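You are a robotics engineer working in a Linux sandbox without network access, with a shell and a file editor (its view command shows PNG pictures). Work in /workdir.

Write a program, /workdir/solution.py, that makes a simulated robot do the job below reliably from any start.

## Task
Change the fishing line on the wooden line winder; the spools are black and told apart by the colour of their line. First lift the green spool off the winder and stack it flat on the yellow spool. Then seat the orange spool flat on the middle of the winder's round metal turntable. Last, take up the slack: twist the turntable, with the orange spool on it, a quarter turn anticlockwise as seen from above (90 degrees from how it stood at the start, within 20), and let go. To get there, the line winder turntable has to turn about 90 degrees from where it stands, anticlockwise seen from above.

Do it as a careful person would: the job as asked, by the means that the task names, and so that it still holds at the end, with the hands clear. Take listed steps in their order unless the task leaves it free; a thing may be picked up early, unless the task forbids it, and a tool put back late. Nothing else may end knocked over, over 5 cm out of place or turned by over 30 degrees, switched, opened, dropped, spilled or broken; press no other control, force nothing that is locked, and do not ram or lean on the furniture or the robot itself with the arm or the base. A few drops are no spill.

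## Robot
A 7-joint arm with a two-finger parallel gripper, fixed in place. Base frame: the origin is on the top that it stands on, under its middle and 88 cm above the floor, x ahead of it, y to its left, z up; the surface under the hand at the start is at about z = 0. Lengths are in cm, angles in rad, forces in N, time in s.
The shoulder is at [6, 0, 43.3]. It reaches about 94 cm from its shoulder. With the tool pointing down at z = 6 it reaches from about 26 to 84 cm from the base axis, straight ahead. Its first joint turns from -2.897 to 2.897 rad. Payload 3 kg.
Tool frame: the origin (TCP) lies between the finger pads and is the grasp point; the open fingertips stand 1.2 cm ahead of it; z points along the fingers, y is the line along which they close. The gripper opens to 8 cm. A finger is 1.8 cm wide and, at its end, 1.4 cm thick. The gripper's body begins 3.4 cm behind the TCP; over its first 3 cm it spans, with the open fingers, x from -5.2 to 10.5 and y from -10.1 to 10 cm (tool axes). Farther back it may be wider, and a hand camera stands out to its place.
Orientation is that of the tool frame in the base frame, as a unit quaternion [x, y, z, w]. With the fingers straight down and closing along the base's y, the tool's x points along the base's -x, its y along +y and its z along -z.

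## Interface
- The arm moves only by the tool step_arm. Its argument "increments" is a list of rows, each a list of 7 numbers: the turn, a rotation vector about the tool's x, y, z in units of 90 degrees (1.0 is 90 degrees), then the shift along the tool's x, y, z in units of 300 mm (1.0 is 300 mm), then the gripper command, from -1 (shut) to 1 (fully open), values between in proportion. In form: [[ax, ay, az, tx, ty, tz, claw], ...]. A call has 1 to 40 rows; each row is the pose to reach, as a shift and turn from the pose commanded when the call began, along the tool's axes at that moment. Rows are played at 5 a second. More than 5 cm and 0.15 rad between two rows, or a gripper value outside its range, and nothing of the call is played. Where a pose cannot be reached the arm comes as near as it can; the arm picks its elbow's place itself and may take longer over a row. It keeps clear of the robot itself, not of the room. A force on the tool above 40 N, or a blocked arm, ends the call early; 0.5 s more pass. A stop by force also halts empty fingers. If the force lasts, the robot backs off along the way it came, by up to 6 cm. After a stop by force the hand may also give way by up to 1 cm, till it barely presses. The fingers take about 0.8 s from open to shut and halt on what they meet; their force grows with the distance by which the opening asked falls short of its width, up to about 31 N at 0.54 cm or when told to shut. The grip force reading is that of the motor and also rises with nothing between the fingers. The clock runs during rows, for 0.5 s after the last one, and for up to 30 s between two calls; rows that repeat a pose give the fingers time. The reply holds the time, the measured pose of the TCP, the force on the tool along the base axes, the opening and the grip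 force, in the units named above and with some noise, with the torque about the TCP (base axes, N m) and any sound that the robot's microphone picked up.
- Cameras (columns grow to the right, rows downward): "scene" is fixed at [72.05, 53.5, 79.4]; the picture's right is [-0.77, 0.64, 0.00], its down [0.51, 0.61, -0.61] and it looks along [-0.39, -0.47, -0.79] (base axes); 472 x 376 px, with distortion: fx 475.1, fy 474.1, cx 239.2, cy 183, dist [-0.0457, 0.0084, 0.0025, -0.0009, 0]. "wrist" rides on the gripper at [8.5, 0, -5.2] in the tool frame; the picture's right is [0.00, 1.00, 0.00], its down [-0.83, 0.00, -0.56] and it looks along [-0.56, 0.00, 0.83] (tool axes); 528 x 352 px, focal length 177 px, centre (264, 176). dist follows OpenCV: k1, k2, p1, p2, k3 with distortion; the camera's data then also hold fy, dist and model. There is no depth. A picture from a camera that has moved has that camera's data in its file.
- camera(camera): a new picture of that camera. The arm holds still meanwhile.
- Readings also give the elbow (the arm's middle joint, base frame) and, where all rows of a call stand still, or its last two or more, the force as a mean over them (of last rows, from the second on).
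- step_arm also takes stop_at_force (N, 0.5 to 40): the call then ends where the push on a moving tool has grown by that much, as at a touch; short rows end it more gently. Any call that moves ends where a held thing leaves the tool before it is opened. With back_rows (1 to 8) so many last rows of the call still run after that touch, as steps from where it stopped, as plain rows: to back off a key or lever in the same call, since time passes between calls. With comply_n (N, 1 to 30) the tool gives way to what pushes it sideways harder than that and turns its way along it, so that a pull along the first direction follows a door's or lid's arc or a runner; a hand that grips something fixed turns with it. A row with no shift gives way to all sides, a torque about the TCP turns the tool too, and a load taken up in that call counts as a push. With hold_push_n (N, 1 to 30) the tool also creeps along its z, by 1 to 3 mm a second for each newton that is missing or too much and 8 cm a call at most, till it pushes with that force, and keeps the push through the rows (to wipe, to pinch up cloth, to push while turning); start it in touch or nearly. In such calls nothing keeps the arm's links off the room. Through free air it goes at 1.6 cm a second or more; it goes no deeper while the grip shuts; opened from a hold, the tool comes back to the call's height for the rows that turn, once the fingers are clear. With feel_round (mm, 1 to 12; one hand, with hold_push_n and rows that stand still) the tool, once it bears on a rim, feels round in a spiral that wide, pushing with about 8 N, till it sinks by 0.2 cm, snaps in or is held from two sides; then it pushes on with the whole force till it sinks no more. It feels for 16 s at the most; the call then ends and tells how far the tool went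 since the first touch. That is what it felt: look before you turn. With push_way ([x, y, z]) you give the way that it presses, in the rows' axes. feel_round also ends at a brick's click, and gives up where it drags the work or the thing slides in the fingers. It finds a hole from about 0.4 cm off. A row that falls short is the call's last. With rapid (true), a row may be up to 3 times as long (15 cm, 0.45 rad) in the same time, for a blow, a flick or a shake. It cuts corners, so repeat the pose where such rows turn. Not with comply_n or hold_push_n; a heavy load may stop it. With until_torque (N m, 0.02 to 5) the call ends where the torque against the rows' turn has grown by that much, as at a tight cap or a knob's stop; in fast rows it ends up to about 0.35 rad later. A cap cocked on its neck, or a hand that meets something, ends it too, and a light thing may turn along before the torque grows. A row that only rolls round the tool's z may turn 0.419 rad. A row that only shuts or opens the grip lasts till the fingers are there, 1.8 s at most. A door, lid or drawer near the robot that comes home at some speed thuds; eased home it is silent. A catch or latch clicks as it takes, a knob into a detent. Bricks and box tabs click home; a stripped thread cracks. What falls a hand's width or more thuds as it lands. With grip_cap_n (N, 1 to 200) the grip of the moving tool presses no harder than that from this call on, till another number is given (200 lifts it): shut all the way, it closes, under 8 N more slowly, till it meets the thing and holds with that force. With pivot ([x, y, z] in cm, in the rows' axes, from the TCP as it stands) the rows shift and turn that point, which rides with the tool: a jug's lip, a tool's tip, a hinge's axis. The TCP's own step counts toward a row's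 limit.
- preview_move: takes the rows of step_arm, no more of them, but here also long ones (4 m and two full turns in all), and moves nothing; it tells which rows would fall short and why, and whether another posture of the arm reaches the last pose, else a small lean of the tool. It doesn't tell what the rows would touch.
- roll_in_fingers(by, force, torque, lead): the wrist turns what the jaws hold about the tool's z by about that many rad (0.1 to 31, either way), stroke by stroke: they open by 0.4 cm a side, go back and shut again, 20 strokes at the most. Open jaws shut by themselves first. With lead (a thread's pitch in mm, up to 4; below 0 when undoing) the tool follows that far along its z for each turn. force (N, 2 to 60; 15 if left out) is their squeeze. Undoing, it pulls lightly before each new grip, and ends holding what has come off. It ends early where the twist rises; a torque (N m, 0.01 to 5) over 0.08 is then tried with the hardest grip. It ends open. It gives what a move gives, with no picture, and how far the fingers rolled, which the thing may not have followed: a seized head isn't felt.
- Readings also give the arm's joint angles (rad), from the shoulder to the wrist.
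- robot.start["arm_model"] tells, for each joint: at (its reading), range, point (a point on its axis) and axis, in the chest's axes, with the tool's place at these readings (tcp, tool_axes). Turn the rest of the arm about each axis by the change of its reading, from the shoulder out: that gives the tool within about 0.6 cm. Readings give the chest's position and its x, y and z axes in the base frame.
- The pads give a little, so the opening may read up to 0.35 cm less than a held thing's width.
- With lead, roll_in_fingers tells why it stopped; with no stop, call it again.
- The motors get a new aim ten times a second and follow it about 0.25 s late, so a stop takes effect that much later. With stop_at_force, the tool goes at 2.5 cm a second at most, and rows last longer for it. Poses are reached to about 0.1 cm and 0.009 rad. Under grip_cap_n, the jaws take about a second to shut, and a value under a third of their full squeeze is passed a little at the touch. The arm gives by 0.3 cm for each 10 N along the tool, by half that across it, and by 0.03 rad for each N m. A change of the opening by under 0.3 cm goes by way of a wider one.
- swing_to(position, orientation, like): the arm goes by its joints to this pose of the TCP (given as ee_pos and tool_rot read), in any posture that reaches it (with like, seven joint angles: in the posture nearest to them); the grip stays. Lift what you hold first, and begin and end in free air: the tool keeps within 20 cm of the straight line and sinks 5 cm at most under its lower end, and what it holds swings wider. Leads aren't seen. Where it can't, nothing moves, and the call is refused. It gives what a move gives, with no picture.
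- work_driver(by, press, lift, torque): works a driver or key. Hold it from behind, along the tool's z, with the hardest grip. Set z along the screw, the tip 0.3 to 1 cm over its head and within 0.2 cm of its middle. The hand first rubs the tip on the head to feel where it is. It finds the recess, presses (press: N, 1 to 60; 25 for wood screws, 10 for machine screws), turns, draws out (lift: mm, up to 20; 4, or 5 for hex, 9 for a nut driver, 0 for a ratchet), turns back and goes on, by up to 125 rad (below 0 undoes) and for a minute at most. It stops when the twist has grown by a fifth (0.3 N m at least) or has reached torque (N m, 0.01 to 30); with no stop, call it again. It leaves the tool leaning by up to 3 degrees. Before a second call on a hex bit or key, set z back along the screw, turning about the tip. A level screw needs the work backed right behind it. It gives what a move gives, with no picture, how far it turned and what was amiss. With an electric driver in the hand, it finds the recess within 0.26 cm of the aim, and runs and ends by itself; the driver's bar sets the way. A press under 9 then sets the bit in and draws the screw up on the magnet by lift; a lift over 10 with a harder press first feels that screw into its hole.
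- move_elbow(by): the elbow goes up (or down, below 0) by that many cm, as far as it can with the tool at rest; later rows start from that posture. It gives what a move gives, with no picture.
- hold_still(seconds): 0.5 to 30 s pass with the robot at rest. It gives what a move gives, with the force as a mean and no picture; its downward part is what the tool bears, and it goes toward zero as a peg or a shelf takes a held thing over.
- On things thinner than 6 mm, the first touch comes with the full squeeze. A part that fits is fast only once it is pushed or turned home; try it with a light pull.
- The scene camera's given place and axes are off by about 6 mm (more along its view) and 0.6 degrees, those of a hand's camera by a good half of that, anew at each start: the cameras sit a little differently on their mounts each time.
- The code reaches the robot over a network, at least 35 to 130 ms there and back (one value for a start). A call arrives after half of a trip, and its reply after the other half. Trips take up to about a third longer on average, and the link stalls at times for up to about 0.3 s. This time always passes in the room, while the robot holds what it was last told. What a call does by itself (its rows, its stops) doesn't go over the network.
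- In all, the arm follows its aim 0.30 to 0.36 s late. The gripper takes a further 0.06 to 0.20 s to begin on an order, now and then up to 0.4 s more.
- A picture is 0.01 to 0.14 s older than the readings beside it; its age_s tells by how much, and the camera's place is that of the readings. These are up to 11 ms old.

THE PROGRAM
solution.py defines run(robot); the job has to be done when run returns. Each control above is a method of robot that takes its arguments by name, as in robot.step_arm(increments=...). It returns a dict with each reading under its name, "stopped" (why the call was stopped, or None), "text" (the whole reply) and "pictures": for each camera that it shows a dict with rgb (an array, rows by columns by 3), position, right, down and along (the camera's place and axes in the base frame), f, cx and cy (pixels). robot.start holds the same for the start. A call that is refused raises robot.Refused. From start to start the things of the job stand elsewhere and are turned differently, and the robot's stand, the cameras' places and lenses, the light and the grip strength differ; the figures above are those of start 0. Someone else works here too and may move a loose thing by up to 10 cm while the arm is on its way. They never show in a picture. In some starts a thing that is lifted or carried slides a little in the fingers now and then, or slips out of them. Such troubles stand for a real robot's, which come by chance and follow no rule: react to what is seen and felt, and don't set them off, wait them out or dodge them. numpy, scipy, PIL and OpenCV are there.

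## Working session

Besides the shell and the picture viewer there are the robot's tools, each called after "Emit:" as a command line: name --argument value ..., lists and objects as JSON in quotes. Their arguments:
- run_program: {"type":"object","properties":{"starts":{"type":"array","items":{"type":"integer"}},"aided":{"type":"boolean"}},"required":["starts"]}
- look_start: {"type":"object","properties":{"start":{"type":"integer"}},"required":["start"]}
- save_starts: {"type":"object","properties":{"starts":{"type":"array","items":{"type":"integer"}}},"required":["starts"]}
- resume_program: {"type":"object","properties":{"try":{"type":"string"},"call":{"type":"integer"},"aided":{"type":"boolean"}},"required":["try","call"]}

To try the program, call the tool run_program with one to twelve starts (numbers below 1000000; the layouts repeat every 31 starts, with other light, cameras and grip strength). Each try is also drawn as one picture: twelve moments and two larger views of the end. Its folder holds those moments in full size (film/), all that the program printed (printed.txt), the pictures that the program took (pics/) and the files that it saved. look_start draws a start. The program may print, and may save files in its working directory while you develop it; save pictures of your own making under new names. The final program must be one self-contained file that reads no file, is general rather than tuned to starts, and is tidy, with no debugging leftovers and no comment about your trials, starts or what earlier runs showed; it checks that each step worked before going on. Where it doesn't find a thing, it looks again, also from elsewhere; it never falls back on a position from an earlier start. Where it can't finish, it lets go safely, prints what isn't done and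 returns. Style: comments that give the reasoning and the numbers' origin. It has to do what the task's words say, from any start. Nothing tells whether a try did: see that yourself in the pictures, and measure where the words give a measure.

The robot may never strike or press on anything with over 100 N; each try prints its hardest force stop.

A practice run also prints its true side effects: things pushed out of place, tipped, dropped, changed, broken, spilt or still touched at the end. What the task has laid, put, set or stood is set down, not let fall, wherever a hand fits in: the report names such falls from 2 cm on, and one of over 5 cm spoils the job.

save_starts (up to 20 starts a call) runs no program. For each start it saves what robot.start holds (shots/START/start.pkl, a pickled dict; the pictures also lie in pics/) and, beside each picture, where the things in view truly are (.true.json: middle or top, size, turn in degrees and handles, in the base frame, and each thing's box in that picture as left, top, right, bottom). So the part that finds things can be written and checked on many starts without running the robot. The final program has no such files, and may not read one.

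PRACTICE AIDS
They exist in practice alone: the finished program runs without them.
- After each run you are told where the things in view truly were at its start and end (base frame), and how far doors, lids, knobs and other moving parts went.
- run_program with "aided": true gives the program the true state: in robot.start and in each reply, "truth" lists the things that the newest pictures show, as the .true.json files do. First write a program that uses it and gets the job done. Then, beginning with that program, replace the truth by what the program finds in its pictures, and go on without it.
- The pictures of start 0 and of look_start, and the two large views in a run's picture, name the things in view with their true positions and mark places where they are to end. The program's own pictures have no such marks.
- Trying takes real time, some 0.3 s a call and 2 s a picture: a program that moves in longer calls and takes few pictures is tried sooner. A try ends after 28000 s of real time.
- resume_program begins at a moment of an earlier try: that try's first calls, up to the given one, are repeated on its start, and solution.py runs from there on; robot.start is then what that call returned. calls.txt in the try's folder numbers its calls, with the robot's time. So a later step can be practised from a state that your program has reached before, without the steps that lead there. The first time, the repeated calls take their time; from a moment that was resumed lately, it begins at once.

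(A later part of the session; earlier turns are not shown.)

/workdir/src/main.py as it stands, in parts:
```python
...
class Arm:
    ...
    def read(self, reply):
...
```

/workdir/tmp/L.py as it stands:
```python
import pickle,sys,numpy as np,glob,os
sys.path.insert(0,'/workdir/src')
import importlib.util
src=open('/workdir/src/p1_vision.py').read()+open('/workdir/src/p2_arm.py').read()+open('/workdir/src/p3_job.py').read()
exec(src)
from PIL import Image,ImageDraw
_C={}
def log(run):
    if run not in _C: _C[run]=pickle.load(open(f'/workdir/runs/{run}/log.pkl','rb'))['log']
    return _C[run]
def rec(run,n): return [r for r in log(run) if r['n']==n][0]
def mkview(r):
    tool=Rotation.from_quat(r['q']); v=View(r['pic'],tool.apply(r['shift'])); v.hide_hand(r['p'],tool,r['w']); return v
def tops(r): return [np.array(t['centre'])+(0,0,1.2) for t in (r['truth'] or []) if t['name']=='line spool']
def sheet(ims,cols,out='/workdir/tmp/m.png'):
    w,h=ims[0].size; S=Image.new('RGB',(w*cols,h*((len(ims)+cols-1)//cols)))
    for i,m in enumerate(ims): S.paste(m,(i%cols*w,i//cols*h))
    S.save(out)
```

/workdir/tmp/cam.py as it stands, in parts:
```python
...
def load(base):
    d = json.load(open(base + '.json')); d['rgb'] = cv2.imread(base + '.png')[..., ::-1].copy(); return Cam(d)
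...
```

Emit:
run_program --starts '[3100,3101,3102,3103,3104,3105,3106,3107,3108,3109,3110,3111]' --aided false

```text
start 3100: the program ran to its end; ended at 167 s after 140 calls; force stops 0; side effects: none; picture: runs/034_start3100/film.png
truly, at the start (base frame, cm): line spool middle [60.8, 9.9, 3.5], turned 135.0 degrees; line spool middle [27.8, 23.5, 1.2], turned 84.0 degrees; line spool middle [48.4, 30.5, 1.2], turned -154.0 degrees; line winder's spool seat top [60.8, 9.9, 2.3], turned -135.0 degrees; line winder turntable middle [60.8, 9.9, 2.1], turned to -0.0 degrees (shut 0.0, open 360.0)
truly, at the end (base frame, cm): line spool middle [27.8, 23.7, 3.6], turned 111.0 degrees; line spool middle [27.8, 23.5, 1.2], turned 84.0 degrees; line spool middle [60.7, 10.0, 3.5], turned 0.0 degrees; line winder's spool seat top [60.8, 9.9, 2.3], turned -46.0 degrees; line winder turntable middle [60.8, 9.9, 2.1], turned to 88.7 degrees (shut 0.0, open 360.0); line winder crank middle [43.9, -0.1, 14.0], turned to -0.0 degrees (shut 0.0, open 360.0)
truly, parts that move: line winder turntable turns from 0 (shut) to 360 (open) degrees: -0 at the start, -0 to 89.8 on the way, 88.7 at the end; line winder crank turns from 0 (shut) to 360 (open) degrees: -0 at the start, -0 to -0 on the way, -0 at the end
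Done; the turntable has turned 89 degrees.

start 3101: the program ran to its end; ended at 174 s after 141 calls; force stops 0; side effects: none; picture: runs/034_start3101/film.png
truly, at the start (base frame, cm): line spool middle [60.8, 9.9, 3.5], turned 135.0 degrees; line spool middle [38.3, 29.8, 1.2], turned 90.0 degrees; line spool middle [52.4, 37.8, 1.2], turned 86.0 degrees; line winder's spool seat top [60.8, 9.9, 2.3], turned -135.0 degrees; line winder turntable middle [60.8, 9.9, 2.1], turned to -0.0 degrees (shut 0.0, open 360.0); line winder crank middle [43.9, -0.1, 14.0], turned to -0.0 degrees (shut 0.0, open 360.0); lure drawer middle [20.3, -30.2, 23.4], slid to 0.0 (shut 0.0, open 17.0); spool drawer middle [20.3, -30.2, 14.2], slid to 0.0 (shut 0.0, open 17.0)
truly, at the end (base frame, cm): line spool middle [38.3, 29.7, 3.6], turned 135.0 degrees; line spool middle [38.3, 29.8, 1.2], turned 90.0 degrees; line spool middle [60.6, 10.0, 3.5], turned 176.0 degrees; line winder's spool seat top [60.8, 9.9, 2.3], turned -46.0 degrees; line winder turntable middle [60.8, 9.9, 2.1], turned to 89.4 degrees (shut 0.0, open 360.0); empty can middle [74.8, 31.3, 5.8], turned -75.0 degrees
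truly, parts that move: line winder turntable turns from 0 (shut) to 360 (open) degrees: -0 at the start, -0.2 to 89.4 on the way, 89.4 at the end; line winder crank turns from 0 (shut) to 360 (open) degrees: -0 at the start, -0 to -0 on the way, -0 at the end; lure drawer slides from 0 (shut) to 170 (open) mm: 0 at the start, 0 to 0 on the way, 0 at the end; spool drawer slides from 0 (shut) to 170 (open) mm: 0 at the start, 0 to 0 on the way, 0 at the end
Done; the turntable has turned 90 degrees.

start 3102: the program ran to its end; ended at 178 s after 147 calls; force stops 0; side effects: none; picture: runs/034_start3102/film.png
truly, at the start (base frame, cm): line spool middle [64.3, 13.4, 3.5], turned 135.0 degrees; line spool middle [35.6, 20.6, 1.2], turned 86.0 degrees; line spool middle [56.6, 38.8, 1.2], turned 97.0 degrees; line winder's spool seat top [64.3, 13.4, 2.3], turned -135.0 degrees; line winder turntable middle [64.3, 13.4, 2.1], turned to -0.0 degrees (shut 0.0, open 360.0)
truly, at the end (base frame, cm): line spool middle [35.6, 20.7, 3.6], turned 135.0 degrees; line spool middle [35.6, 20.6, 1.2], turned 86.0 degrees; line spool middle [64.2, 13.5, 3.5], turned -177.0 degrees; line winder's spool seat top [64.3, 13.4, 2.3], turned -44.0 degrees; line winder turntable middle [64.3, 13.4, 2.1], turned to 91.0 degrees (shut 0.0, open 360.0); line winder crank middle [47.4, 3.5, 14.0], turned to -0.0 degrees (shut 0.0, open 360.0)
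truly, parts that move: line winder turntable turns from 0 (shut) to 360 (open) degrees: -0 at the start, -0.2 to 91.2 on the way, 91 at the end; line winder crank turns from 0 (shut) to 360 (open) degrees: -0 at the start, -0 to -0 on the way, -0 at the end
Done; the turntable has turned 90 degrees.

start 3103: the program ran to its end; ended at 190 s after 152 calls; force stops 0; side effects: none; picture: runs/034_start3103/film.png
truly, at the start (base frame, cm): line spool middle [57.3, 6.4, 3.5], turned 135.0 degrees; line spool middle [25.4, 25.7, 1.2], turned -138.0 degrees; line spool middle [44.5, 22.1, 1.2], turned 109.0 degrees; line winder's spool seat top [57.3, 6.4, 2.3], turned -135.0 degrees; line winder turntable middle [57.3, 6.4, 2.1], turned to -0.0 degrees (shut 0.0, open 360.0); line winder crank middle [40.4, -3.6, 14.0], turned to -0.0 degrees (shut 0.0, open 360.0); empty can middle [76.7, 22.3, 5.8], turned -175.0 degrees
truly, at the end (base frame, cm): line spool middle [25.5, 25.6, 3.6], turned 121.0 degrees; line spool middle [25.4, 25.7, 1.2], turned -138.0 degrees; line spool middle [57.3, 6.4, 3.5], turned -177.0 degrees; line winder's spool seat top [57.3, 6.4, 2.3], turned -48.0 degrees; line winder turntable middle [57.3, 6.4, 2.1], turned to 86.9 degrees (shut 0.0, open 360.0); line winder crank middle [40.4, -3.6, 14.0], turned to -0.0 degrees (shut 0.0, open 360.0); empty can middle [67.5, 31.5, 5.8], turned -75.0 degrees
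truly, parts that move: line winder turntable turns from 0 (shut) to 360 (open) degrees: -0 at the start, -0 to 87 on the way, 86.9 at the end; line winder crank turns from 0 (shut) to 360 (open) degrees: -0 at the start, -0 to -0 on the way, -0 at the end
Done; the turntable has turned 88 degrees.

start 3104: the program ran to its end; ended at 186 s after 131 calls; force stops 0; side effects: none; picture: runs/034_start3104/film.png
truly, at the start (base frame, cm): line spool middle [52.9, 9.0, 3.5], turned 136.0 degrees; line spool middle [22.0, 16.3, 1.2], turned -92.0 degrees; line spool middle [45.8, 33.0, 1.2], turned 53.0 degrees; line winder's spool seat top [53.7, 9.9, 2.3], turned -135.0 degrees; line winder turntable middle [53.7, 9.9, 2.1], turned to -0.0 degrees (shut 0.0, open 360.0)
truly, at the end (base frame, cm): line spool middle [22.1, 16.2, 3.6], turned -89.0 degrees; line spool middle [22.0, 16.3, 1.2], turned -92.0 degrees; line spool middle [53.6, 10.1, 3.5], turned 73.0 degrees; line winder's spool seat top [53.7, 9.9, 2.3], turned -43.0 degrees; line winder turntable middle [53.7, 9.9, 2.1], turned to 91.7 degrees (shut 0.0, open 360.0); line winder crank middle [36.8, -0.1, 14.0], turned to -0.0 degrees (shut 0.0, open 360.0); empty can middle [65.1, 33.9, 5.8], turned -75.0 degrees
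truly, parts that move: line winder turntable turns from 0 (shut) to 360 (open) degrees: -0 at the start, -0.1 to 91.7 on the way, 91.7 at the end; line winder crank turns from 0 (shut) to 360 (open) degrees: -0 at the start, -0 to -0 on the way, -0 at the end
Done; the turntable has turned 91 degrees.

start 3105: the program ran to its end; ended at 226 s after 187 calls; force stops 0; side effects: none; picture: runs/034_start3105/film.png
truly, at the start (base frame, cm): line spool middle [64.3, 13.4, 3.5], turned 135.0 degrees; line spool middle [32.5, 23.9, 1.2], turned -40.0 degrees; line spool middle [56.6, 28.2, 1.2], turned 135.0 degrees; line winder's spool seat top [64.3, 13.4, 2.3], turned -135.0 degrees; line winder turntable middle [64.3, 13.4, 2.1], turned to -0.0 degrees (shut 0.0, open 360.0); line winder crank middle [47.4, 3.5, 14.0], turned to -0.0 degrees (shut 0.0, open 360.0)
truly, at the end (base frame, cm): line spool middle [32.5, 23.7, 3.6], turned 128.0 degrees; line spool middle [32.5, 23.9, 1.2], turned -40.0 degrees; line spool middle [64.1, 13.4, 3.5], turned 162.0 degrees; line winder's spool seat top [64.3, 13.4, 2.3], turned -45.0 degrees; line winder turntable middle [64.3, 13.4, 2.1], turned to 90.1 degrees (shut 0.0, open 360.0); line winder crank middle [47.4, 3.5, 14.0], turned to -0.0 degrees (shut 0.0, open 360.0)
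truly, parts that move: line winder turntable turns from 0 (shut) to 360 (open) degrees: -0 at the start, -0 to 90.2 on the way, 90.1 at the end; line winder crank turns from 0 (shut) to 360 (open) degrees: -0 at the start, -0 to -0 on the way, -0 at the end
Done; the turntable has turned 90 degrees.

start 3106: the program ran to its end; ended at 168 s after 140 calls; force stops 0; side effects: none; picture: runs/034_start3106/film.png
truly, at the start (base frame, cm): line spool middle [36.0, 50.0, 3.5], turned 180.0 degrees; line spool middle [15.7, 39.1, 1.2], turned 82.0 degrees; line spool middle [23.9, 55.0, 1.2], turned 180.0 degrees; line winder's spool seat top [36.0, 50.0, 2.3], turned -90.0 degrees; line winder turntable middle [36.0, 50.0, 2.1], turned to -0.0 degrees (shut 0.0, open 360.0); line winder crank middle [31.1, 31.0, 14.0], turned to -0.0 degrees (shut 0.0, open 360.0); empty can middle [32.9, 75.0, 5.8], turned -30.0 degrees; empty can middle [45.9, 75.0, 5.8], turned -130.0 degrees
truly, at the end (base frame, cm): line spool middle [15.8, 39.1, 3.6], turned 155.0 degrees; line spool middle [15.7, 39.1, 1.2], turned 82.0 degrees; line spool middle [36.0, 49.7, 3.5], turned 20.0 degrees; line winder's spool seat top [36.0, 50.0, 2.3], turned 1.0 degrees; line winder turntable middle [36.0, 50.0, 2.1], turned to 90.5 degrees (shut 0.0, open 360.0); line winder crank middle [31.1, 31.0, 14.0], turned to -0.0 degrees (shut 0.0, open 360.0); empty can middle [32.9, 75.0, 5.8], turned -30.0 degrees
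truly, parts that move: line winder turntable turns from 0 (shut) to 360 (open) degrees: -0 at the start, -0.1 to 90.6 on the way, 90.5 at the end; line winder crank turns from 0 (shut) to 360 (open) degrees: -0 at the start, -0 to -0 on the way, -0 at the end
Done; the turntable has turned 92 degrees.

start 3107: the program ran to its end; ended at 194 s after 164 calls; force stops 0; side effects: none; picture: runs/034_start3107/film.png
truly, at the start (base frame, cm): line spool middle [61.2, 8.7, 3.5], turned -127.0 degrees; line spool middle [27.8, 18.2, 1.2], turned 106.0 degrees; line spool middle [51.8, 34.9, 1.2], turned 99.0 degrees; line winder's spool seat top [60.8, 9.9, 2.3], turned -135.0 degrees; line winder turntable middle [60.8, 9.9, 2.1], turned to -0.0 degrees (shut 0.0, open 360.0); line winder crank middle [43.9, -0.1, 14.0], turned to -0.0 degrees (shut 0.0, open 360.0); empty can middle [75.2, 30.9, 5.8], turned -175.0 degrees; empty can middle [66.0, 40.1, 5.8], turned -75.0 degrees
truly, at the end (base frame, cm): line spool middle [27.8, 18.1, 3.6], turned -128.0 degrees; line spool middle [27.8, 18.2, 1.2], turned 106.0 degrees; line spool middle [60.9, 10.0, 3.5], turned -176.0 degrees; line winder's spool seat top [60.8, 9.9, 2.3], turned -45.0 degrees; line winder turntable middle [60.8, 9.9, 2.1], turned to 89.9 degrees (shut 0.0, open 360.0); empty can middle [66.0, 40.1, 5.8], turned -75.0 degrees
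truly, parts that move: line winder turntable turns from 0 (shut) to 360 (open) degrees: -0 at the start, -0.5 to 89.9 on the way, 89.9 at the end; line winder crank turns from 0 (shut) to 360 (open) degrees: -0 at the start, -0 to -0 on the way, -0 at the end
Done; the turntable has turned 89 degrees.

start 3108: the program ran to its end; ended at 173 s after 137 calls; force stops 0; side effects: none; picture: runs/034_start3108/film.png
truly, at the start (base frame, cm): line spool middle [60.8, 9.9, 3.5], turned 135.0 degrees; line spool middle [23.0, 32.0, 1.2], turned -104.0 degrees; line spool middle [36.1, 37.1, 1.2], turned 35.0 degrees; line winder's spool seat top [60.8, 9.9, 2.3], turned -135.0 degrees; line winder turntable middle [60.8, 9.9, 2.1], turned to -0.0 degrees (shut 0.0, open 360.0); line winder crank middle [43.9, -0.1, 14.0], turned to -0.0 degrees (shut 0.0, open 360.0); empty can middle [58.7, 47.4, 5.8], turned -75.0 degrees; empty can middle [67.9, 38.2, 5.8], turned -175.0 degrees; empty can middle [65.8, 54.4, 5.8], turned -125.0 degrees
truly, at the end (base frame, cm): line spool middle [23.1, 31.8, 3.6], turned 143.0 degrees; line spool middle [23.0, 32.0, 1.2], turned -104.0 degrees; line spool middle [60.6, 10.1, 3.5], turned 103.0 degrees; line winder's spool seat top [60.8, 9.9, 2.3], turned -47.0 degrees; line winder turntable middle [60.8, 9.9, 2.1], turned to 88.3 degrees (shut 0.0, open 360.0); line winder crank middle [43.9, -0.1, 14.0], turned to -0.0 degrees (shut 0.0, open 360.0); empty can middle [58.7, 47.4, 5.8], turned -75.0 degrees
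truly, parts that move: line winder turntable turns from 0 (shut) to 360 (open) degrees: -0 at the start, -0 to 88.4 on the way, 88.3 at the end; line winder crank turns from 0 (shut) to 360 (open) degrees: -0 at the start, -0 to -0 on the way, -0 at the end
Done; the turntable has turned 89 degrees.

start 3109: the program ran to its end; ended at 226 s after 187 calls; force stops 0; side effects: none; picture: runs/034_start3109/film.png
truly, at the start (base frame, cm): line spool middle [64.3, 13.4, 3.5], turned 135.0 degrees; line spool middle [27.9, 35.8, 1.2], turned -168.0 degrees; line spool middle [44.7, 39.2, 1.2], turned 139.0 degrees; line winder's spool seat top [64.3, 13.4, 2.3], turned -135.0 degrees; line winder turntable middle [64.3, 13.4, 2.1], turned to -0.0 degrees (shut 0.0, open 360.0); line winder crank middle [47.4, 3.5, 14.0], turned to -0.0 degrees (shut 0.0, open 360.0)
truly, at the end (base frame, cm): line spool middle [27.7, 35.7, 3.6], turned 135.0 degrees; line spool middle [27.9, 35.8, 1.2], turned -168.0 degrees; line spool middle [64.3, 13.3, 3.5], turned -128.0 degrees; line winder's spool seat top [64.3, 13.4, 2.3], turned -44.0 degrees; line winder turntable middle [64.3, 13.4, 2.1], turned to 90.8 degrees (shut 0.0, open 360.0); line winder crank middle [47.4, 3.5, 14.0], turned to -0.0 degrees (shut 0.0, open 360.0)
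truly, parts that move: line winder turntable turns from 0 (shut) to 360 (open) degrees: -0 at the start, -0.2 to 90.8 on the way, 90.8 at the end; line winder crank turns from 0 (shut) to 360 (open) degrees: -0 at the start, -0 to -0 on the way, -0 at the end
Done; the turntable has turned 90 degrees.

start 3110: the program ran to its end; ended at 187 s after 147 calls; force stops 0; side effects: none; picture: runs/034_start3110/film.png
truly, at the start (base frame, cm): line spool middle [60.8, 9.9, 3.5], turned 135.0 degrees; line spool middle [24.9, 24.2, 1.2], turned 153.0 degrees; line spool middle [53.2, 33.1, 1.2], turned 117.0 degrees; line winder's spool seat top [60.8, 9.9, 2.3], turned -135.0 degrees; line winder turntable middle [60.8, 9.9, 2.1], turned to -0.0 degrees (shut 0.0, open 360.0); line winder crank middle [43.9, -0.1, 14.0], turned to -0.0 degrees (shut 0.0, open 360.0); lure drawer middle [20.3, -30.2, 23.4], slid to 0.0 (shut 0.0, open 17.0); spool drawer middle [20.3, -30.2, 14.2], slid to 0.0 (shut 0.0, open 17.0); sinker drawer middle [20.3, -30.2, 5.0], slid to 0.0 (shut 0.0, open 17.0)
truly, at the end (base frame, cm): line spool middle [24.8, 24.0, 3.6], turned 117.0 degrees; line spool middle [24.9, 24.2, 1.2], turned 153.0 degrees; line winder crank middle [43.9, -0.1, 14.0], turned to -0.0 degrees (shut 0.0, open 360.0); empty can middle [69.6, 36.5, 5.8], turned -75.0 degrees
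truly, parts that move: line winder turntable turns from 0 (shut) to 360 (open) degrees: -0 at the start, -0 to 88.8 on the way, 87.1 at the end; line winder crank turns from 0 (shut) to 360 (open) degrees: -0 at the start, -0 to -0 on the way, -0 at the end; lure drawer slides from 0 (shut) to 170 (open) mm: 0 at the start, 0 to 0 on the way, 0 at the end; spool drawer slides from 0 (shut) to 170 (open) mm: 0 at the start, 0 to 0 on the way, 0 at the end; sinker drawer slides from 0 (shut) to 170 (open) mm: 0 at the start, 0 to 0 on the way, 0 at the end; can crusher ram slides from -1 (shut) to 105 (open) mm: 104 at the start, 104 to 104 on the way, 104 at the end
Done; the turntable has turned 88 degrees.

start 3111: the program ran to its end; ended at 247 s after 202 calls; force stops 0; side effects: none; picture: runs/034_start3111/film.png
truly, at the start (base frame, cm): line spool middle [60.7, 8.7, 3.5], turned 123.0 degrees; line spool middle [29.2, 10.0, 1.2], turned 106.0 degrees; line spool middle [49.2, 26.9, 1.2], turned -112.0 degrees; line winder's spool seat top [60.8, 9.9, 2.3], turned -135.0 degrees; line winder turntable middle [60.8, 9.9, 2.1], turned to 0.0 degrees (shut 0.0, open 360.0); line winder crank middle [43.9, -0.1, 14.0], turned to -0.0 degrees (shut 0.0, open 360.0); empty can middle [73.0, 33.1, 5.8], turned -75.0 degrees
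truly, at the end (base frame, cm): line spool middle [29.1, 9.9, 3.6], turned 37.0 degrees; line spool middle [29.2, 10.0, 1.2], turned 106.0 degrees; line spool middle [60.7, 10.1, 3.5], turned 24.0 degrees; line winder's spool seat top [60.8, 9.9, 2.3], turned -44.0 degrees; line winder turntable middle [60.8, 9.9, 2.1], turned to 90.9 degrees (shut 0.0, open 360.0); line winder crank middle [43.9, -0.1, 14.0], turned to -0.0 degrees (shut 0.0, open 360.0); empty can middle [73.0, 33.1, 5.8], turned -75.0 degrees
truly, parts that move: line winder turntable turns from 0 (shut) to 360 (open) degrees: 0 at the start, -0.1 to 91.5 on the way, 90.9 at the end; line winder crank turns from 0 (shut) to 360 (open) degrees: -0 at the start, -0 to -0 on the way, -0 at the end; sinker drawer slides from 0 (shut) to 170 (open) mm: 0 at the start, 0 to 0 on the way, 0 at the end; spool drawer slides from 0 (shut) to 170 (open) mm: 0 at the start, 0 to 0 on the way, 0 at the end; lure drawer slides from 0 (shut) to 170 (open) mm: 0 at the start, 0 to 0 on the way, 0 at the end
Trying again: the fingers did not close on the spool.
Done; the turntable has turned 89 degrees.
```

```bash
cd /workdir; python - <<'E'
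exec(open('/workdir/tmp/L.py').read())
fs=sorted(glob.glob('runs/034_start3110/pics/*_wrist.png'))[-2:]
fl=sorted(glob.glob('runs/034_start3110/film/*.png'))[-2:]
print(fs,fl)
sheet([Image.open(f).convert('RGB').resize((528,352)) for f in fs+fl],2)
E
```

```text
['runs/034_start3110/pics/161_wrist.png', 'runs/034_start3110/pics/168_wrist.png'] ['runs/034_start3110/film/10_170s.png', 'runs/034_start3110/film/11_187s.png']
```

View /workdir/tmp/m.png

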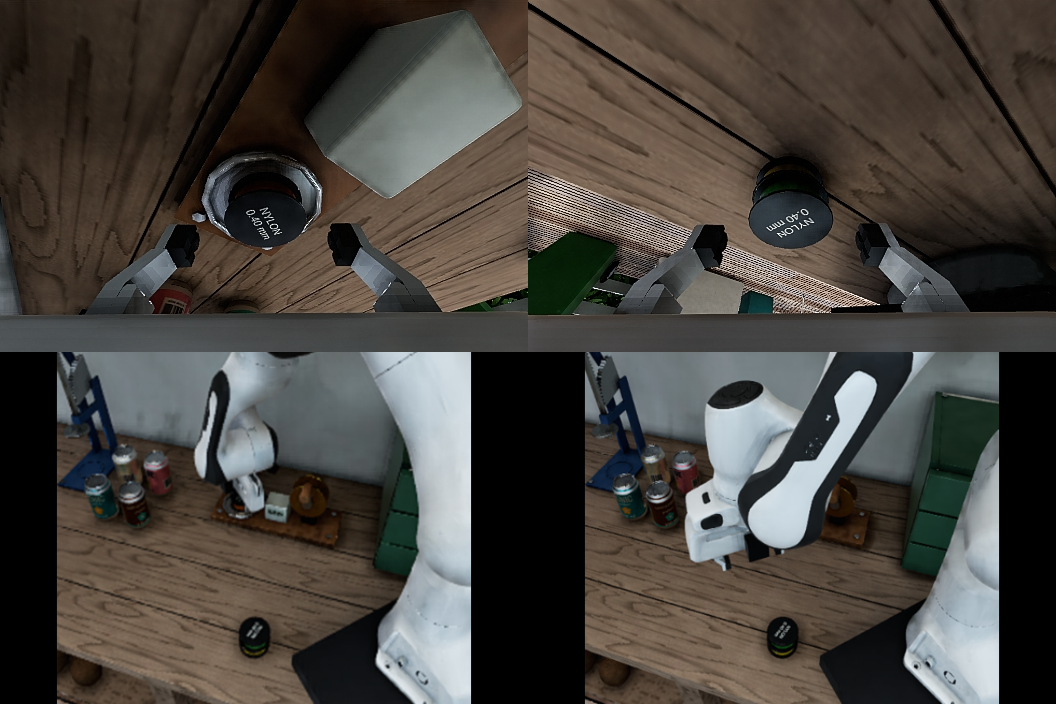

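Emit:
run_program --starts '[3112,3113,3115,3116,3118,3121,3125,3126,62014,62017,62006,62022]' --aided false

```text
start 3112: the program ran to its end; ended at 158 s after 142 calls; force stops 0; side effects: none; picture: runs/035_start3112/film.png
truly, at the start (base frame, cm): line spool middle [57.3, 6.4, 3.5], turned 135.0 degrees; line spool middle [34.5, 19.4, 1.2], turned -40.0 degrees; line spool middle [49.4, 26.8, 1.2], turned -44.0 degrees; line winder's spool seat top [57.3, 6.4, 2.3], turned -135.0 degrees; line winder turntable middle [57.3, 6.4, 2.1], turned to -0.0 degrees (shut 0.0, open 360.0)
truly, at the end (base frame, cm): line spool middle [34.5, 19.3, 3.6], turned 135.0 degrees; line spool middle [34.5, 19.4, 1.2], turned -40.0 degrees; line spool middle [57.1, 6.5, 3.5], turned 7.0 degrees; line winder's spool seat top [57.3, 6.4, 2.3], turned -45.0 degrees; line winder turntable middle [57.3, 6.4, 2.1], turned to 90.2 degrees (shut 0.0, open 360.0); line winder crank middle [40.4, -3.6, 14.0], turned to -0.0 degrees (shut 0.0, open 360.0); empty can middle [67.0, 32.0, 5.8], turned -75.0 degrees; empty can middle [76.2, 22.8, 5.8], turned -175.0 degrees
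truly, parts that move: line winder turntable turns from 0 (shut) to 360 (open) degrees: -0 at the start, -0 to 90.9 on the way, 90.2 at the end; line winder crank turns from 0 (shut) to 360 (open) degrees: -0 at the start, -0 to -0 on the way, -0 at the end
Done; the turntable has turned 90 degrees.

start 3113: the program ran to its end; ended at 252 s after 236 calls; force stops 0; side effects: none; picture: runs/035_start3113/film.png
truly, at the start (base frame, cm): line spool middle [60.8, 9.9, 3.5], turned 135.0 degrees; line spool middle [21.5, 33.4, 1.2], turned 83.0 degrees; line spool middle [39.2, 46.0, 1.2], turned 115.0 degrees; line winder's spool seat top [60.8, 9.9, 2.3], turned -135.0 degrees; line winder turntable middle [60.8, 9.9, 2.1], turned to -0.0 degrees (shut 0.0, open 360.0); line winder crank middle [43.9, -0.1, 14.0], turned to -0.0 degrees (shut 0.0, open 360.0); empty can middle [69.1, 37.0, 5.8], turned -175.0 degrees; empty can middle [59.9, 46.2, 5.8], turned -75.0 degrees
truly, at the end (base frame, cm): line spool middle [21.2, 33.3, 3.6], turned 139.0 degrees; line spool middle [21.5, 33.3, 1.2], turned 83.0 degrees; line spool middle [60.8, 10.0, 3.5], turned 80.0 degrees; line winder's spool seat top [60.8, 9.9, 2.3], turned -44.0 degrees; line winder turntable middle [60.8, 9.9, 2.1], turned to 91.0 degrees (shut 0.0, open 360.0); line winder crank middle [43.9, -0.1, 14.0], turned to -0.0 degrees (shut 0.0, open 360.0)
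truly, parts that move: line winder turntable turns from 0 (shut) to 360 (open) degrees: -0 at the start, -0.2 to 91.1 on the way, 91 at the end; line winder crank turns from 0 (shut) to 360 (open) degrees: -0 at the start, -0 to -0 on the way, -0 at the end
Done; the turntable has turned 90 degrees.

start 3115: the program ran to its end; ended at 183 s after 135 calls; force stops 0; side effects: none; picture: runs/035_start3115/film.png
truly, at the start (base frame, cm): line spool middle [60.8, 9.9, 3.5], turned 135.0 degrees; line spool middle [27.0, 28.1, 1.2], turned 145.0 degrees; line spool middle [51.5, 31.5, 1.2], turned 38.0 degrees; line winder's spool seat top [60.8, 9.9, 2.3], turned -135.0 degrees; line winder turntable middle [60.8, 9.9, 2.1], turned to -0.0 degrees (shut 0.0, open 360.0); line winder crank middle [43.9, -0.1, 14.0], turned to -0.0 degrees (shut 0.0, open 360.0); empty can middle [69.9, 36.1, 5.8], turned -75.0 degrees; empty can middle [79.1, 26.9, 5.8], turned -175.0 degrees; snorkel middle [61.5, -2.7, 60.8], turned -135.0 degrees; empty can middle [77.0, 43.2, 5.8], turned -125.0 degrees
truly, at the end (base frame, cm): line spool middle [26.9, 28.2, 3.6], turned 135.0 degrees; line spool middle [27.0, 28.1, 1.2], turned 145.0 degrees; line spool middle [60.7, 10.0, 3.5], turned -159.0 degrees; line winder's spool seat top [60.8, 9.9, 2.3], turned -45.0 degrees; line winder turntable middle [60.8, 9.9, 2.1], turned to 90.0 degrees (shut 0.0, open 360.0); line winder crank middle [43.9, -0.1, 14.0], turned to -0.0 degrees (shut 0.0, open 360.0)
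truly, parts that move: line winder turntable turns from 0 (shut) to 360 (open) degrees: -0 at the start, -0.1 to 90.9 on the way, 90 at the end; line winder crank turns from 0 (shut) to 360 (open) degrees: -0 at the start, -0 to -0 on the way, -0 at the end
Done; the turntable has turned 90 degrees.

start 3116: the program ran to its end; ended at 218 s after 184 calls; force stops 0; side effects: none; picture: runs/035_start3116/film.png
truly, at the start (base frame, cm): line spool middle [57.3, 6.4, 3.5], turned 135.0 degrees; line spool middle [25.2, 31.0, 1.2], turned -126.0 degrees; line spool middle [49.9, 26.9, 1.2], turned -116.0 degrees; line winder's spool seat top [57.3, 6.4, 2.3], turned -135.0 degrees; line winder turntable middle [57.3, 6.4, 2.1], turned to -0.0 degrees (shut 0.0, open 360.0); line winder crank middle [40.4, -3.6, 14.0], turned to -0.0 degrees (shut 0.0, open 360.0); lure drawer middle [16.8, -33.7, 23.4], slid to 0.0 (shut 0.0, open 17.0); spool drawer middle [16.8, -33.7, 14.2], slid to 0.0 (shut 0.0, open 17.0); sinker drawer middle [16.8, -33.7, 5.0], slid to 0.0 (shut 0.0, open 17.0)
truly, at the end (base frame, cm): line spool middle [25.3, 30.9, 3.6], turned 132.0 degrees; line spool middle [25.2, 31.0, 1.2], turned -126.0 degrees; line spool middle [57.2, 6.5, 3.5], turned 110.0 degrees; line winder's spool seat top [57.3, 6.4, 2.3], turned -45.0 degrees; line winder turntable middle [57.3, 6.4, 2.1], turned to 89.7 degrees (shut 0.0, open 360.0); line winder crank middle [40.4, -3.6, 14.0], turned to -0.0 degrees (shut 0.0, open 360.0); empty can middle [63.6, 35.4, 5.8], turned -75.0 degrees
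truly, parts that move: line winder turntable turns from 0 (shut) to 360 (open) degrees: -0 at the start, -0.1 to 90.7 on the way, 89.7 at the end; line winder crank turns from 0 (shut) to 360 (open) degrees: -0 at the start, -0 to -0 on the way, -0 at the end; lure drawer slides from 0 (shut) to 170 (open) mm: 0 at the start, 0 to 0 on the way, 0 at the end; spool drawer slides from 0 (shut) to 170 (open) mm: 0 at the start, 0 to 0 on the way, 0 at the end; sinker drawer slides from 0 (shut) to 170 (open) mm: 0 at the start, 0 to 0 on the way, 0 at the end
Done; the turntable has turned 90 degrees.

start 3118: the program ran to its end; ended at 166 s after 132 calls; force stops 0; side effects: none; picture: runs/035_start3118/film.png
truly, at the start (base frame, cm): line spool middle [60.8, 9.9, 3.5], turned 135.0 degrees; line spool middle [22.3, 31.7, 1.2], turned 124.0 degrees; line spool middle [38.4, 35.0, 1.2], turned -69.0 degrees; line winder's spool seat top [60.8, 9.9, 2.3], turned -135.0 degrees; line winder turntable middle [60.8, 9.9, 2.1], turned to -0.0 degrees (shut 0.0, open 360.0); line winder crank middle [43.9, -0.1, 14.0], turned to -0.0 degrees (shut 0.0, open 360.0); empty can middle [70.4, 35.6, 5.8], turned -75.0 degrees
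truly, at the end (base frame, cm): line spool middle [22.2, 31.5, 3.6], turned 147.0 degrees; line spool middle [22.3, 31.7, 1.2], turned 125.0 degrees; line spool middle [60.5, 10.1, 3.5], turned -31.0 degrees; line winder's spool seat top [60.8, 9.9, 2.3], turned -48.0 degrees; line winder turntable middle [60.8, 9.9, 2.1], turned to 87.2 degrees (shut 0.0, open 360.0); line winder crank middle [43.9, -0.1, 14.0], turned to -0.0 degrees (shut 0.0, open 360.0)
truly, parts that move: line winder turntable turns from 0 (shut) to 360 (open) degrees: -0 at the start, -0.1 to 87.8 on the way, 87.2 at the end; line winder crank turns from 0 (shut) to 360 (open) degrees: -0 at the start, -0 to -0 on the way, -0 at the end
Done; the turntable has turned 86 degrees.

start 3121: the program ran to its end; ended at 225 s after 173 calls; force stops 0; side effects: none; picture: runs/035_start3121/film.png
truly, at the start (base frame, cm): line spool middle [64.3, 13.4, 3.5], turned 135.0 degrees; line spool middle [40.5, 18.7, 1.2], turned -34.0 degrees; line spool middle [60.0, 24.8, 1.2], turned 135.0 degrees; line winder's spool seat top [64.3, 13.4, 2.3], turned -135.0 degrees; line winder turntable middle [64.3, 13.4, 2.1], turned to -0.0 degrees (shut 0.0, open 360.0); line winder crank middle [47.4, 3.5, 14.0], turned to -0.0 degrees (shut 0.0, open 360.0); empty can middle [80.5, 32.6, 5.8], turned -75.0 degrees; empty can middle [89.7, 23.4, 5.8], turned -175.0 degrees
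truly, at the end (base frame, cm): line spool middle [40.5, 18.8, 3.6], turned 120.0 degrees; line spool middle [40.5, 18.7, 1.2], turned -34.0 degrees; line spool middle [64.2, 13.7, 3.5], turned -148.0 degrees; line winder's spool seat top [64.3, 13.4, 2.3], turned -44.0 degrees; line winder turntable middle [64.3, 13.4, 2.1], turned to 91.5 degrees (shut 0.0, open 360.0); line winder crank middle [47.4, 3.5, 14.0], turned to -0.0 degrees (shut 0.0, open 360.0)
truly, parts that move: line winder turntable turns from 0 (shut) to 360 (open) degrees: -0 at the start, -0 to 91.5 on the way, 91.5 at the end; line winder crank turns from 0 (shut) to 360 (open) degrees: -0 at the start, -0 to -0 on the way, -0 at the end
Done; the turntable has turned 92 degrees.

start 3125: the program ran to its end; ended at 205 s after 164 calls; force stops 0; side effects: none; picture: runs/035_start3125/film.png
truly, at the start (base frame, cm): line spool middle [53.7, 9.9, 3.5], turned 135.0 degrees; line spool middle [27.1, 29.6, 1.2], turned 93.0 degrees; line spool middle [42.4, 39.7, 1.2], turned -165.0 degrees; line winder's spool seat top [53.7, 9.9, 2.3], turned -135.0 degrees; line winder turntable middle [53.7, 9.9, 2.1], turned to -0.0 degrees (shut 0.0, open 360.0); empty can middle [50.1, 48.9, 5.8], turned -75.0 degrees; empty can middle [57.2, 55.9, 5.8], turned -125.0 degrees; empty can middle [59.3, 39.7, 5.8], turned -175.0 degrees
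truly, at the end (base frame, cm): line spool middle [27.1, 29.6, 3.6], turned 135.0 degrees; line spool middle [27.1, 29.6, 1.2], turned 93.0 degrees; line spool middle [53.5, 10.0, 3.5], turned -77.0 degrees; line winder's spool seat top [53.7, 9.9, 2.3], turned -45.0 degrees; line winder turntable middle [53.7, 9.9, 2.1], turned to 89.5 degrees (shut 0.0, open 360.0); line winder crank middle [36.8, -0.1, 14.0], turned to -0.0 degrees (shut 0.0, open 360.0); empty can middle [50.1, 48.9, 5.8], turned -75.0 degrees; empty can middle [59.3, 39.7, 5.8], turned -175.0 degrees; empty can middle [57.2, 55.9, 5.8], turned -125.0 degrees
truly, parts that move: line winder turntable turns from 0 (shut) to 360 (open) degrees: -0 at the start, -0 to 89.5 on the way, 89.5 at the end; line winder crank turns from 0 (shut) to 360 (open) degrees: -0 at the start, -0 to -0 on the way, -0 at the end
Trying again: the fingers did not close on the spool.
Done; the turntable has turned 88 degrees.

start 3126: the program ran to its end; ended at 153 s after 137 calls; force stops 0; side effects: none; picture: runs/035_start3126/film.png
truly, at the start (base frame, cm): line spool middle [64.3, 13.4, 3.5], turned 135.0 degrees; line spool middle [32.8, 29.3, 1.2], turned 148.0 degrees; line spool middle [47.2, 41.3, 1.2], turned 8.0 degrees; line winder's spool seat top [64.3, 13.4, 2.3], turned -135.0 degrees; line winder turntable middle [64.3, 13.4, 2.1], turned to -0.0 degrees (shut 0.0, open 360.0); line winder crank middle [47.4, 3.5, 14.0], turned to -0.0 degrees (shut 0.0, open 360.0); lure drawer middle [23.8, -26.7, 23.4], slid to 0.0 (shut 0.0, open 17.0); spool drawer middle [23.8, -26.7, 14.2], slid to 0.0 (shut 0.0, open 17.0)
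truly, at the end (base frame, cm): line spool middle [32.7, 29.2, 3.6], turned 135.0 degrees; line spool middle [32.8, 29.3, 1.2], turned 148.0 degrees; line spool middle [64.3, 13.2, 3.5], turned 138.0 degrees; line winder's spool seat top [64.3, 13.4, 2.3], turned -50.0 degrees; line winder turntable middle [64.3, 13.4, 2.1], turned to 85.2 degrees (shut 0.0, open 360.0); line winder crank middle [47.4, 3.5, 14.0], turned to -0.0 degrees (shut 0.0, open 360.0); empty can middle [59.9, 53.2, 5.8], turned -75.0 degrees; empty can middle [69.1, 44.1, 5.8], turned -175.0 degrees
truly, parts that move: line winder turntable turns from 0 (shut) to 360 (open) degrees: -0 at the start, -0 to 86.4 on the way, 85.2 at the end; line winder crank turns from 0 (shut) to 360 (open) degrees: -0 at the start, -0 to -0 on the way, -0 at the end; lure drawer slides from 0 (shut) to 170 (open) mm: 0 at the start, 0 to 0 on the way, 0 at the end; spool drawer slides from 0 (shut) to 170 (open) mm: 0 at the start, 0 to 0 on the way, 0 at the end
Done; the turntable has turned 86 degrees.

start 62014: the program ran to its end; ended at 188 s after 153 calls; force stops 0; side effects: none; picture: runs/035_start62014/film.png
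truly, at the start (base frame, cm): line spool middle [50.0, -36.0, 3.5], turned 90.0 degrees; line spool middle [25.2, -5.0, 1.2], turned 74.0 degrees; line spool middle [51.8, -16.7, 1.2], turned 129.0 degrees; line winder's spool seat top [50.0, -36.0, 2.3], turned -180.0 degrees; line winder turntable middle [50.0, -36.0, 2.1], turned to -0.0 degrees (shut 0.0, open 360.0); line winder crank middle [31.0, -31.1, 14.0], turned to -0.0 degrees (shut 0.0, open 360.0); lure drawer middle [-7.0, -35.7, 23.4], slid to 0.0 (shut 0.0, open 17.0); spool drawer middle [-7.0, -35.7, 14.2], slid to 0.0 (shut 0.0, open 17.0); sinker drawer middle [-7.0, -35.7, 5.0], slid to 0.0 (shut 0.0, open 17.0)
truly, at the end (base frame, cm): line spool middle [25.2, -4.9, 3.6], turned 90.0 degrees; line spool middle [25.2, -5.0, 1.2], turned 74.0 degrees; line spool middle [50.1, -35.8, 3.5], turned 170.0 degrees; line winder's spool seat top [50.0, -36.0, 2.3], turned -92.0 degrees; line winder turntable middle [50.0, -36.0, 2.1], turned to 87.8 degrees (shut 0.0, open 360.0); line winder crank middle [31.0, -31.1, 14.0], turned to -0.0 degrees (shut 0.0, open 360.0); empty can middle [75.0, -18.4, 5.8], turned -120.0 degrees; empty can middle [75.0, -31.4, 5.8], turned 140.0 degrees
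truly, parts that move: line winder turntable turns from 0 (shut) to 360 (open) degrees: -0 at the start, -0.3 to 88.3 on the way, 87.8 at the end; line winder crank turns from 0 (shut) to 360 (open) degrees: -0 at the start, -0 to -0 on the way, -0 at the end; lure drawer slides from 0 (shut) to 170 (open) mm: 0 at the start, 0 to 0 on the way, 0 at the end; spool drawer slides from 0 (shut) to 170 (open) mm: 0 at the start, 0 to 0 on the way, 0 at the end; sinker drawer slides from 0 (shut) to 170 (open) mm: 0 at the start, 0 to 0 on the way, 0 at the end
Done; the turntable has turned 88 degrees.

start 62017: the program ran to its end; ended at 205 s after 143 calls; force stops 0; side effects: none; picture: runs/035_start62017/film.png
truly, at the start (base frame, cm): line spool middle [31.0, 50.0, 3.5], turned 180.0 degrees; line spool middle [-0.8, 31.3, 1.2], turned -82.0 degrees; line spool middle [1.3, 52.0, 1.2], turned -67.0 degrees; line winder's spool seat top [31.0, 50.0, 2.3], turned -90.0 degrees; line winder turntable middle [31.0, 50.0, 2.1], turned to -0.0 degrees (shut 0.0, open 360.0); line winder crank middle [26.1, 31.0, 14.0], turned to -0.0 degrees (shut 0.0, open 360.0)
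truly, at the end (base frame, cm): line spool middle [-0.8, 31.4, 3.6], turned 29.0 degrees; line spool middle [-0.8, 31.3, 1.2], turned -82.0 degrees; line spool middle [30.9, 50.0, 3.5], turned -129.0 degrees; line winder's spool seat top [31.0, 50.0, 2.3], turned 0.0 degrees; line winder turntable middle [31.0, 50.0, 2.1], turned to 90.0 degrees (shut 0.0, open 360.0); line winder crank middle [26.1, 31.0, 14.0], turned to -0.0 degrees (shut 0.0, open 360.0)
truly, parts that move: line winder turntable turns from 0 (shut) to 360 (open) degrees: -0 at the start, -0.1 to 90 on the way, 90 at the end; line winder crank turns from 0 (shut) to 360 (open) degrees: -0 at the start, -0 to -0 on the way, -0 at the end
Done; the turntable has turned 89 degrees.

start 62006: the program ran to its end; ended at 203 s after 158 calls; force stops 0; side effects: none; picture: runs/035_start62006/film.png
truly, at the start (base frame, cm): line spool middle [36.0, 50.0, 3.5], turned 180.0 degrees; line spool middle [15.7, 39.1, 1.2], turned 82.0 degrees; line spool middle [23.9, 55.0, 1.2], turned 180.0 degrees; line winder's spool seat top [36.0, 50.0, 2.3], turned -90.0 degrees; line winder turntable middle [36.0, 50.0, 2.1], turned to -0.0 degrees (shut 0.0, open 360.0); line winder crank middle [31.1, 31.0, 14.0], turned to -0.0 degrees (shut 0.0, open 360.0); empty can middle [32.9, 75.0, 5.8], turned -30.0 degrees
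truly, at the end (base frame, cm): line spool middle [15.8, 39.1, 3.6], turned 157.0 degrees; line spool middle [15.7, 39.1, 1.2], turned 82.0 degrees; line spool middle [35.9, 50.0, 3.5], turned 17.0 degrees; line winder's spool seat top [36.0, 50.0, 2.3], turned 3.0 degrees; line winder turntable middle [36.0, 50.0, 2.1], turned to 93.1 degrees (shut 0.0, open 360.0); line winder crank middle [31.1, 31.0, 14.0], turned to -0.0 degrees (shut 0.0, open 360.0); empty can middle [32.9, 75.0, 5.8], turned -30.0 degrees
truly, parts that move: line winder turntable turns from 0 (shut) to 360 (open) degrees: -0 at the start, -0.2 to 93.1 on the way, 93.1 at the end; line winder crank turns from 0 (shut) to 360 (open) degrees: -0 at the start, -0 to -0 on the way, -0 at the end
Done; the turntable has turned 92 degrees.

start 62022: the program ran to its end; ended at 195 s after 162 calls; force stops 0; side effects: none; picture: runs/035_start62022/film.png
truly, at the start (base frame, cm): line spool middle [53.7, 9.9, 3.5], turned 135.0 degrees; line spool middle [15.2, 31.0, 1.2], turned 176.0 degrees; line spool middle [31.7, 40.5, 1.2], turned -149.0 degrees; line winder's spool seat top [53.7, 9.9, 2.3], turned -135.0 degrees; line winder turntable middle [53.7, 9.9, 2.1], turned to -0.0 degrees (shut 0.0, open 360.0); empty can middle [49.1, 49.9, 5.8], turned -75.0 degrees; empty can middle [58.3, 40.7, 5.8], turned -175.0 degrees; line winder crank middle [36.8, -0.1, 14.0], turned to -0.0 degrees (shut 0.0, open 360.0); empty can middle [56.1, 57.0, 5.8], turned -125.0 degrees; empty can middle [65.3, 47.8, 5.8], turned 135.0 degrees
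truly, at the end (base frame, cm): line spool middle [15.2, 31.0, 3.6], turned 177.0 degrees; line spool middle [15.2, 31.0, 1.2], turned 176.0 degrees; line spool middle [53.7, 9.6, 3.5], turned -145.0 degrees; line winder's spool seat top [53.7, 9.9, 2.3], turned -45.0 degrees; line winder turntable middle [53.7, 9.9, 2.1], turned to 90.0 degrees (shut 0.0, open 360.0); empty can middle [49.1, 49.9, 5.8], turned -75.0 degrees; line winder crank middle [36.8, -0.1, 14.0], turned to -0.0 degrees (shut 0.0, open 360.0)
truly, parts that move: line winder turntable turns from 0 (shut) to 360 (open) degrees: -0 at the start, -0 to 90.2 on the way, 90 at the end; line winder crank turns from 0 (shut) to 360 (open) degrees: -0 at the start, -0 to -0 on the way, -0 at the end
Done; the turntable has turned 91 degrees.
```

```bash
cd /workdir; python - <<'E'
import glob,json,re,os
n=0
for run in sorted(glob.glob('runs/03[345]_*')):
    z=[json.load(open(f))['position'][2] for f in sorted(glob.glob(run+'/pics/*_wrist.json'))]
    s=''.join('S' if a>25 else 'V' if a>19.3 else 'r' if a>17 else 'h' if a>12.6 else 'c' if a>11 else 'l' for a in z).lstrip('S')
    tail=s[s.index('h',s.index('r')):]
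    if 'V' in tail: print(os.path.basename(run),tail,'|',[l for l in open(run+'/printed.txt').read().split('\n') if 'again' in l])
    n+='VVV' in tail
print('with a triple of views:',n)
E
grep -l -i "lean" runs/03[345]_*/printed.txt; md5sum solution.py runs/033_start113/solution.py runs/035_start62022/solution.py; grep -n -E "^(import|from) |print\(" solution.py
```

```text
033_start113 hVVVVVVclhhclhhhlllllllhhhh | []
033_start116 hclhhhVVVVVVclhhhhllllllllhhhh | ['Trying again: the hand met something.']
033_start122 hVVVVVVVVVVhcclhhhhclhhhlllllllhhhh | ['Trying again: the fingers did not close on the spool.']
033_start123 hclhhVVhclhhhlllllllhhh | []
033_start214 hccclhhhVVhclhhhlllllllhhhh | ['Trying again: the hand met something.']
034_start3105 hcclhhhVVVVVVclhhhhlllllllhhhh | []
034_start3109 hclhhVVVVVVclhhhlllllllhhhh | []
034_start3111 hclccclhhVVVVVVVVVclhhhlllllllhhh | ['Trying again: the fingers did not close on the spool.']
035_start3113 hVVVVVVcclcchhhVVVVVVclhhhlllllllhhh | []
035_start3116 hclhhhVVVVVVclhhhlllllllhhh | []
035_start3121 hclhhVVVclhhhlllllllhhhh | []
with a triple of views: 9
4e312b7d3439c3c3fff1b775f91325d8  solution.py
4e312b7d3439c3c3fff1b775f91325d8  runs/033_start113/solution.py
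4e312b7d3439c3c3fff1b775f91325d8  runs/035_start62022/solution.py
9:import colorsys
11:import cv2
12:import numpy as np
13:from scipy.ndimage import gaussian_filter1d, maximum_filter
14:from scipy.optimize import least_squares
15:from scipy.spatial import cKDTree
16:from scipy.spatial.transform import Rotation
1285:                print(f"Trying again: {reason}.")
1310:        print(f"Done; the turntable has turned {np.degrees(job.turn):.0f} degrees.")
1312:        print(f"Stopped: {reason}. Not done: " + "; ".join(name for name, _ in to_do) + ".")
1317:        print("The hand could not be taken clear.")
```

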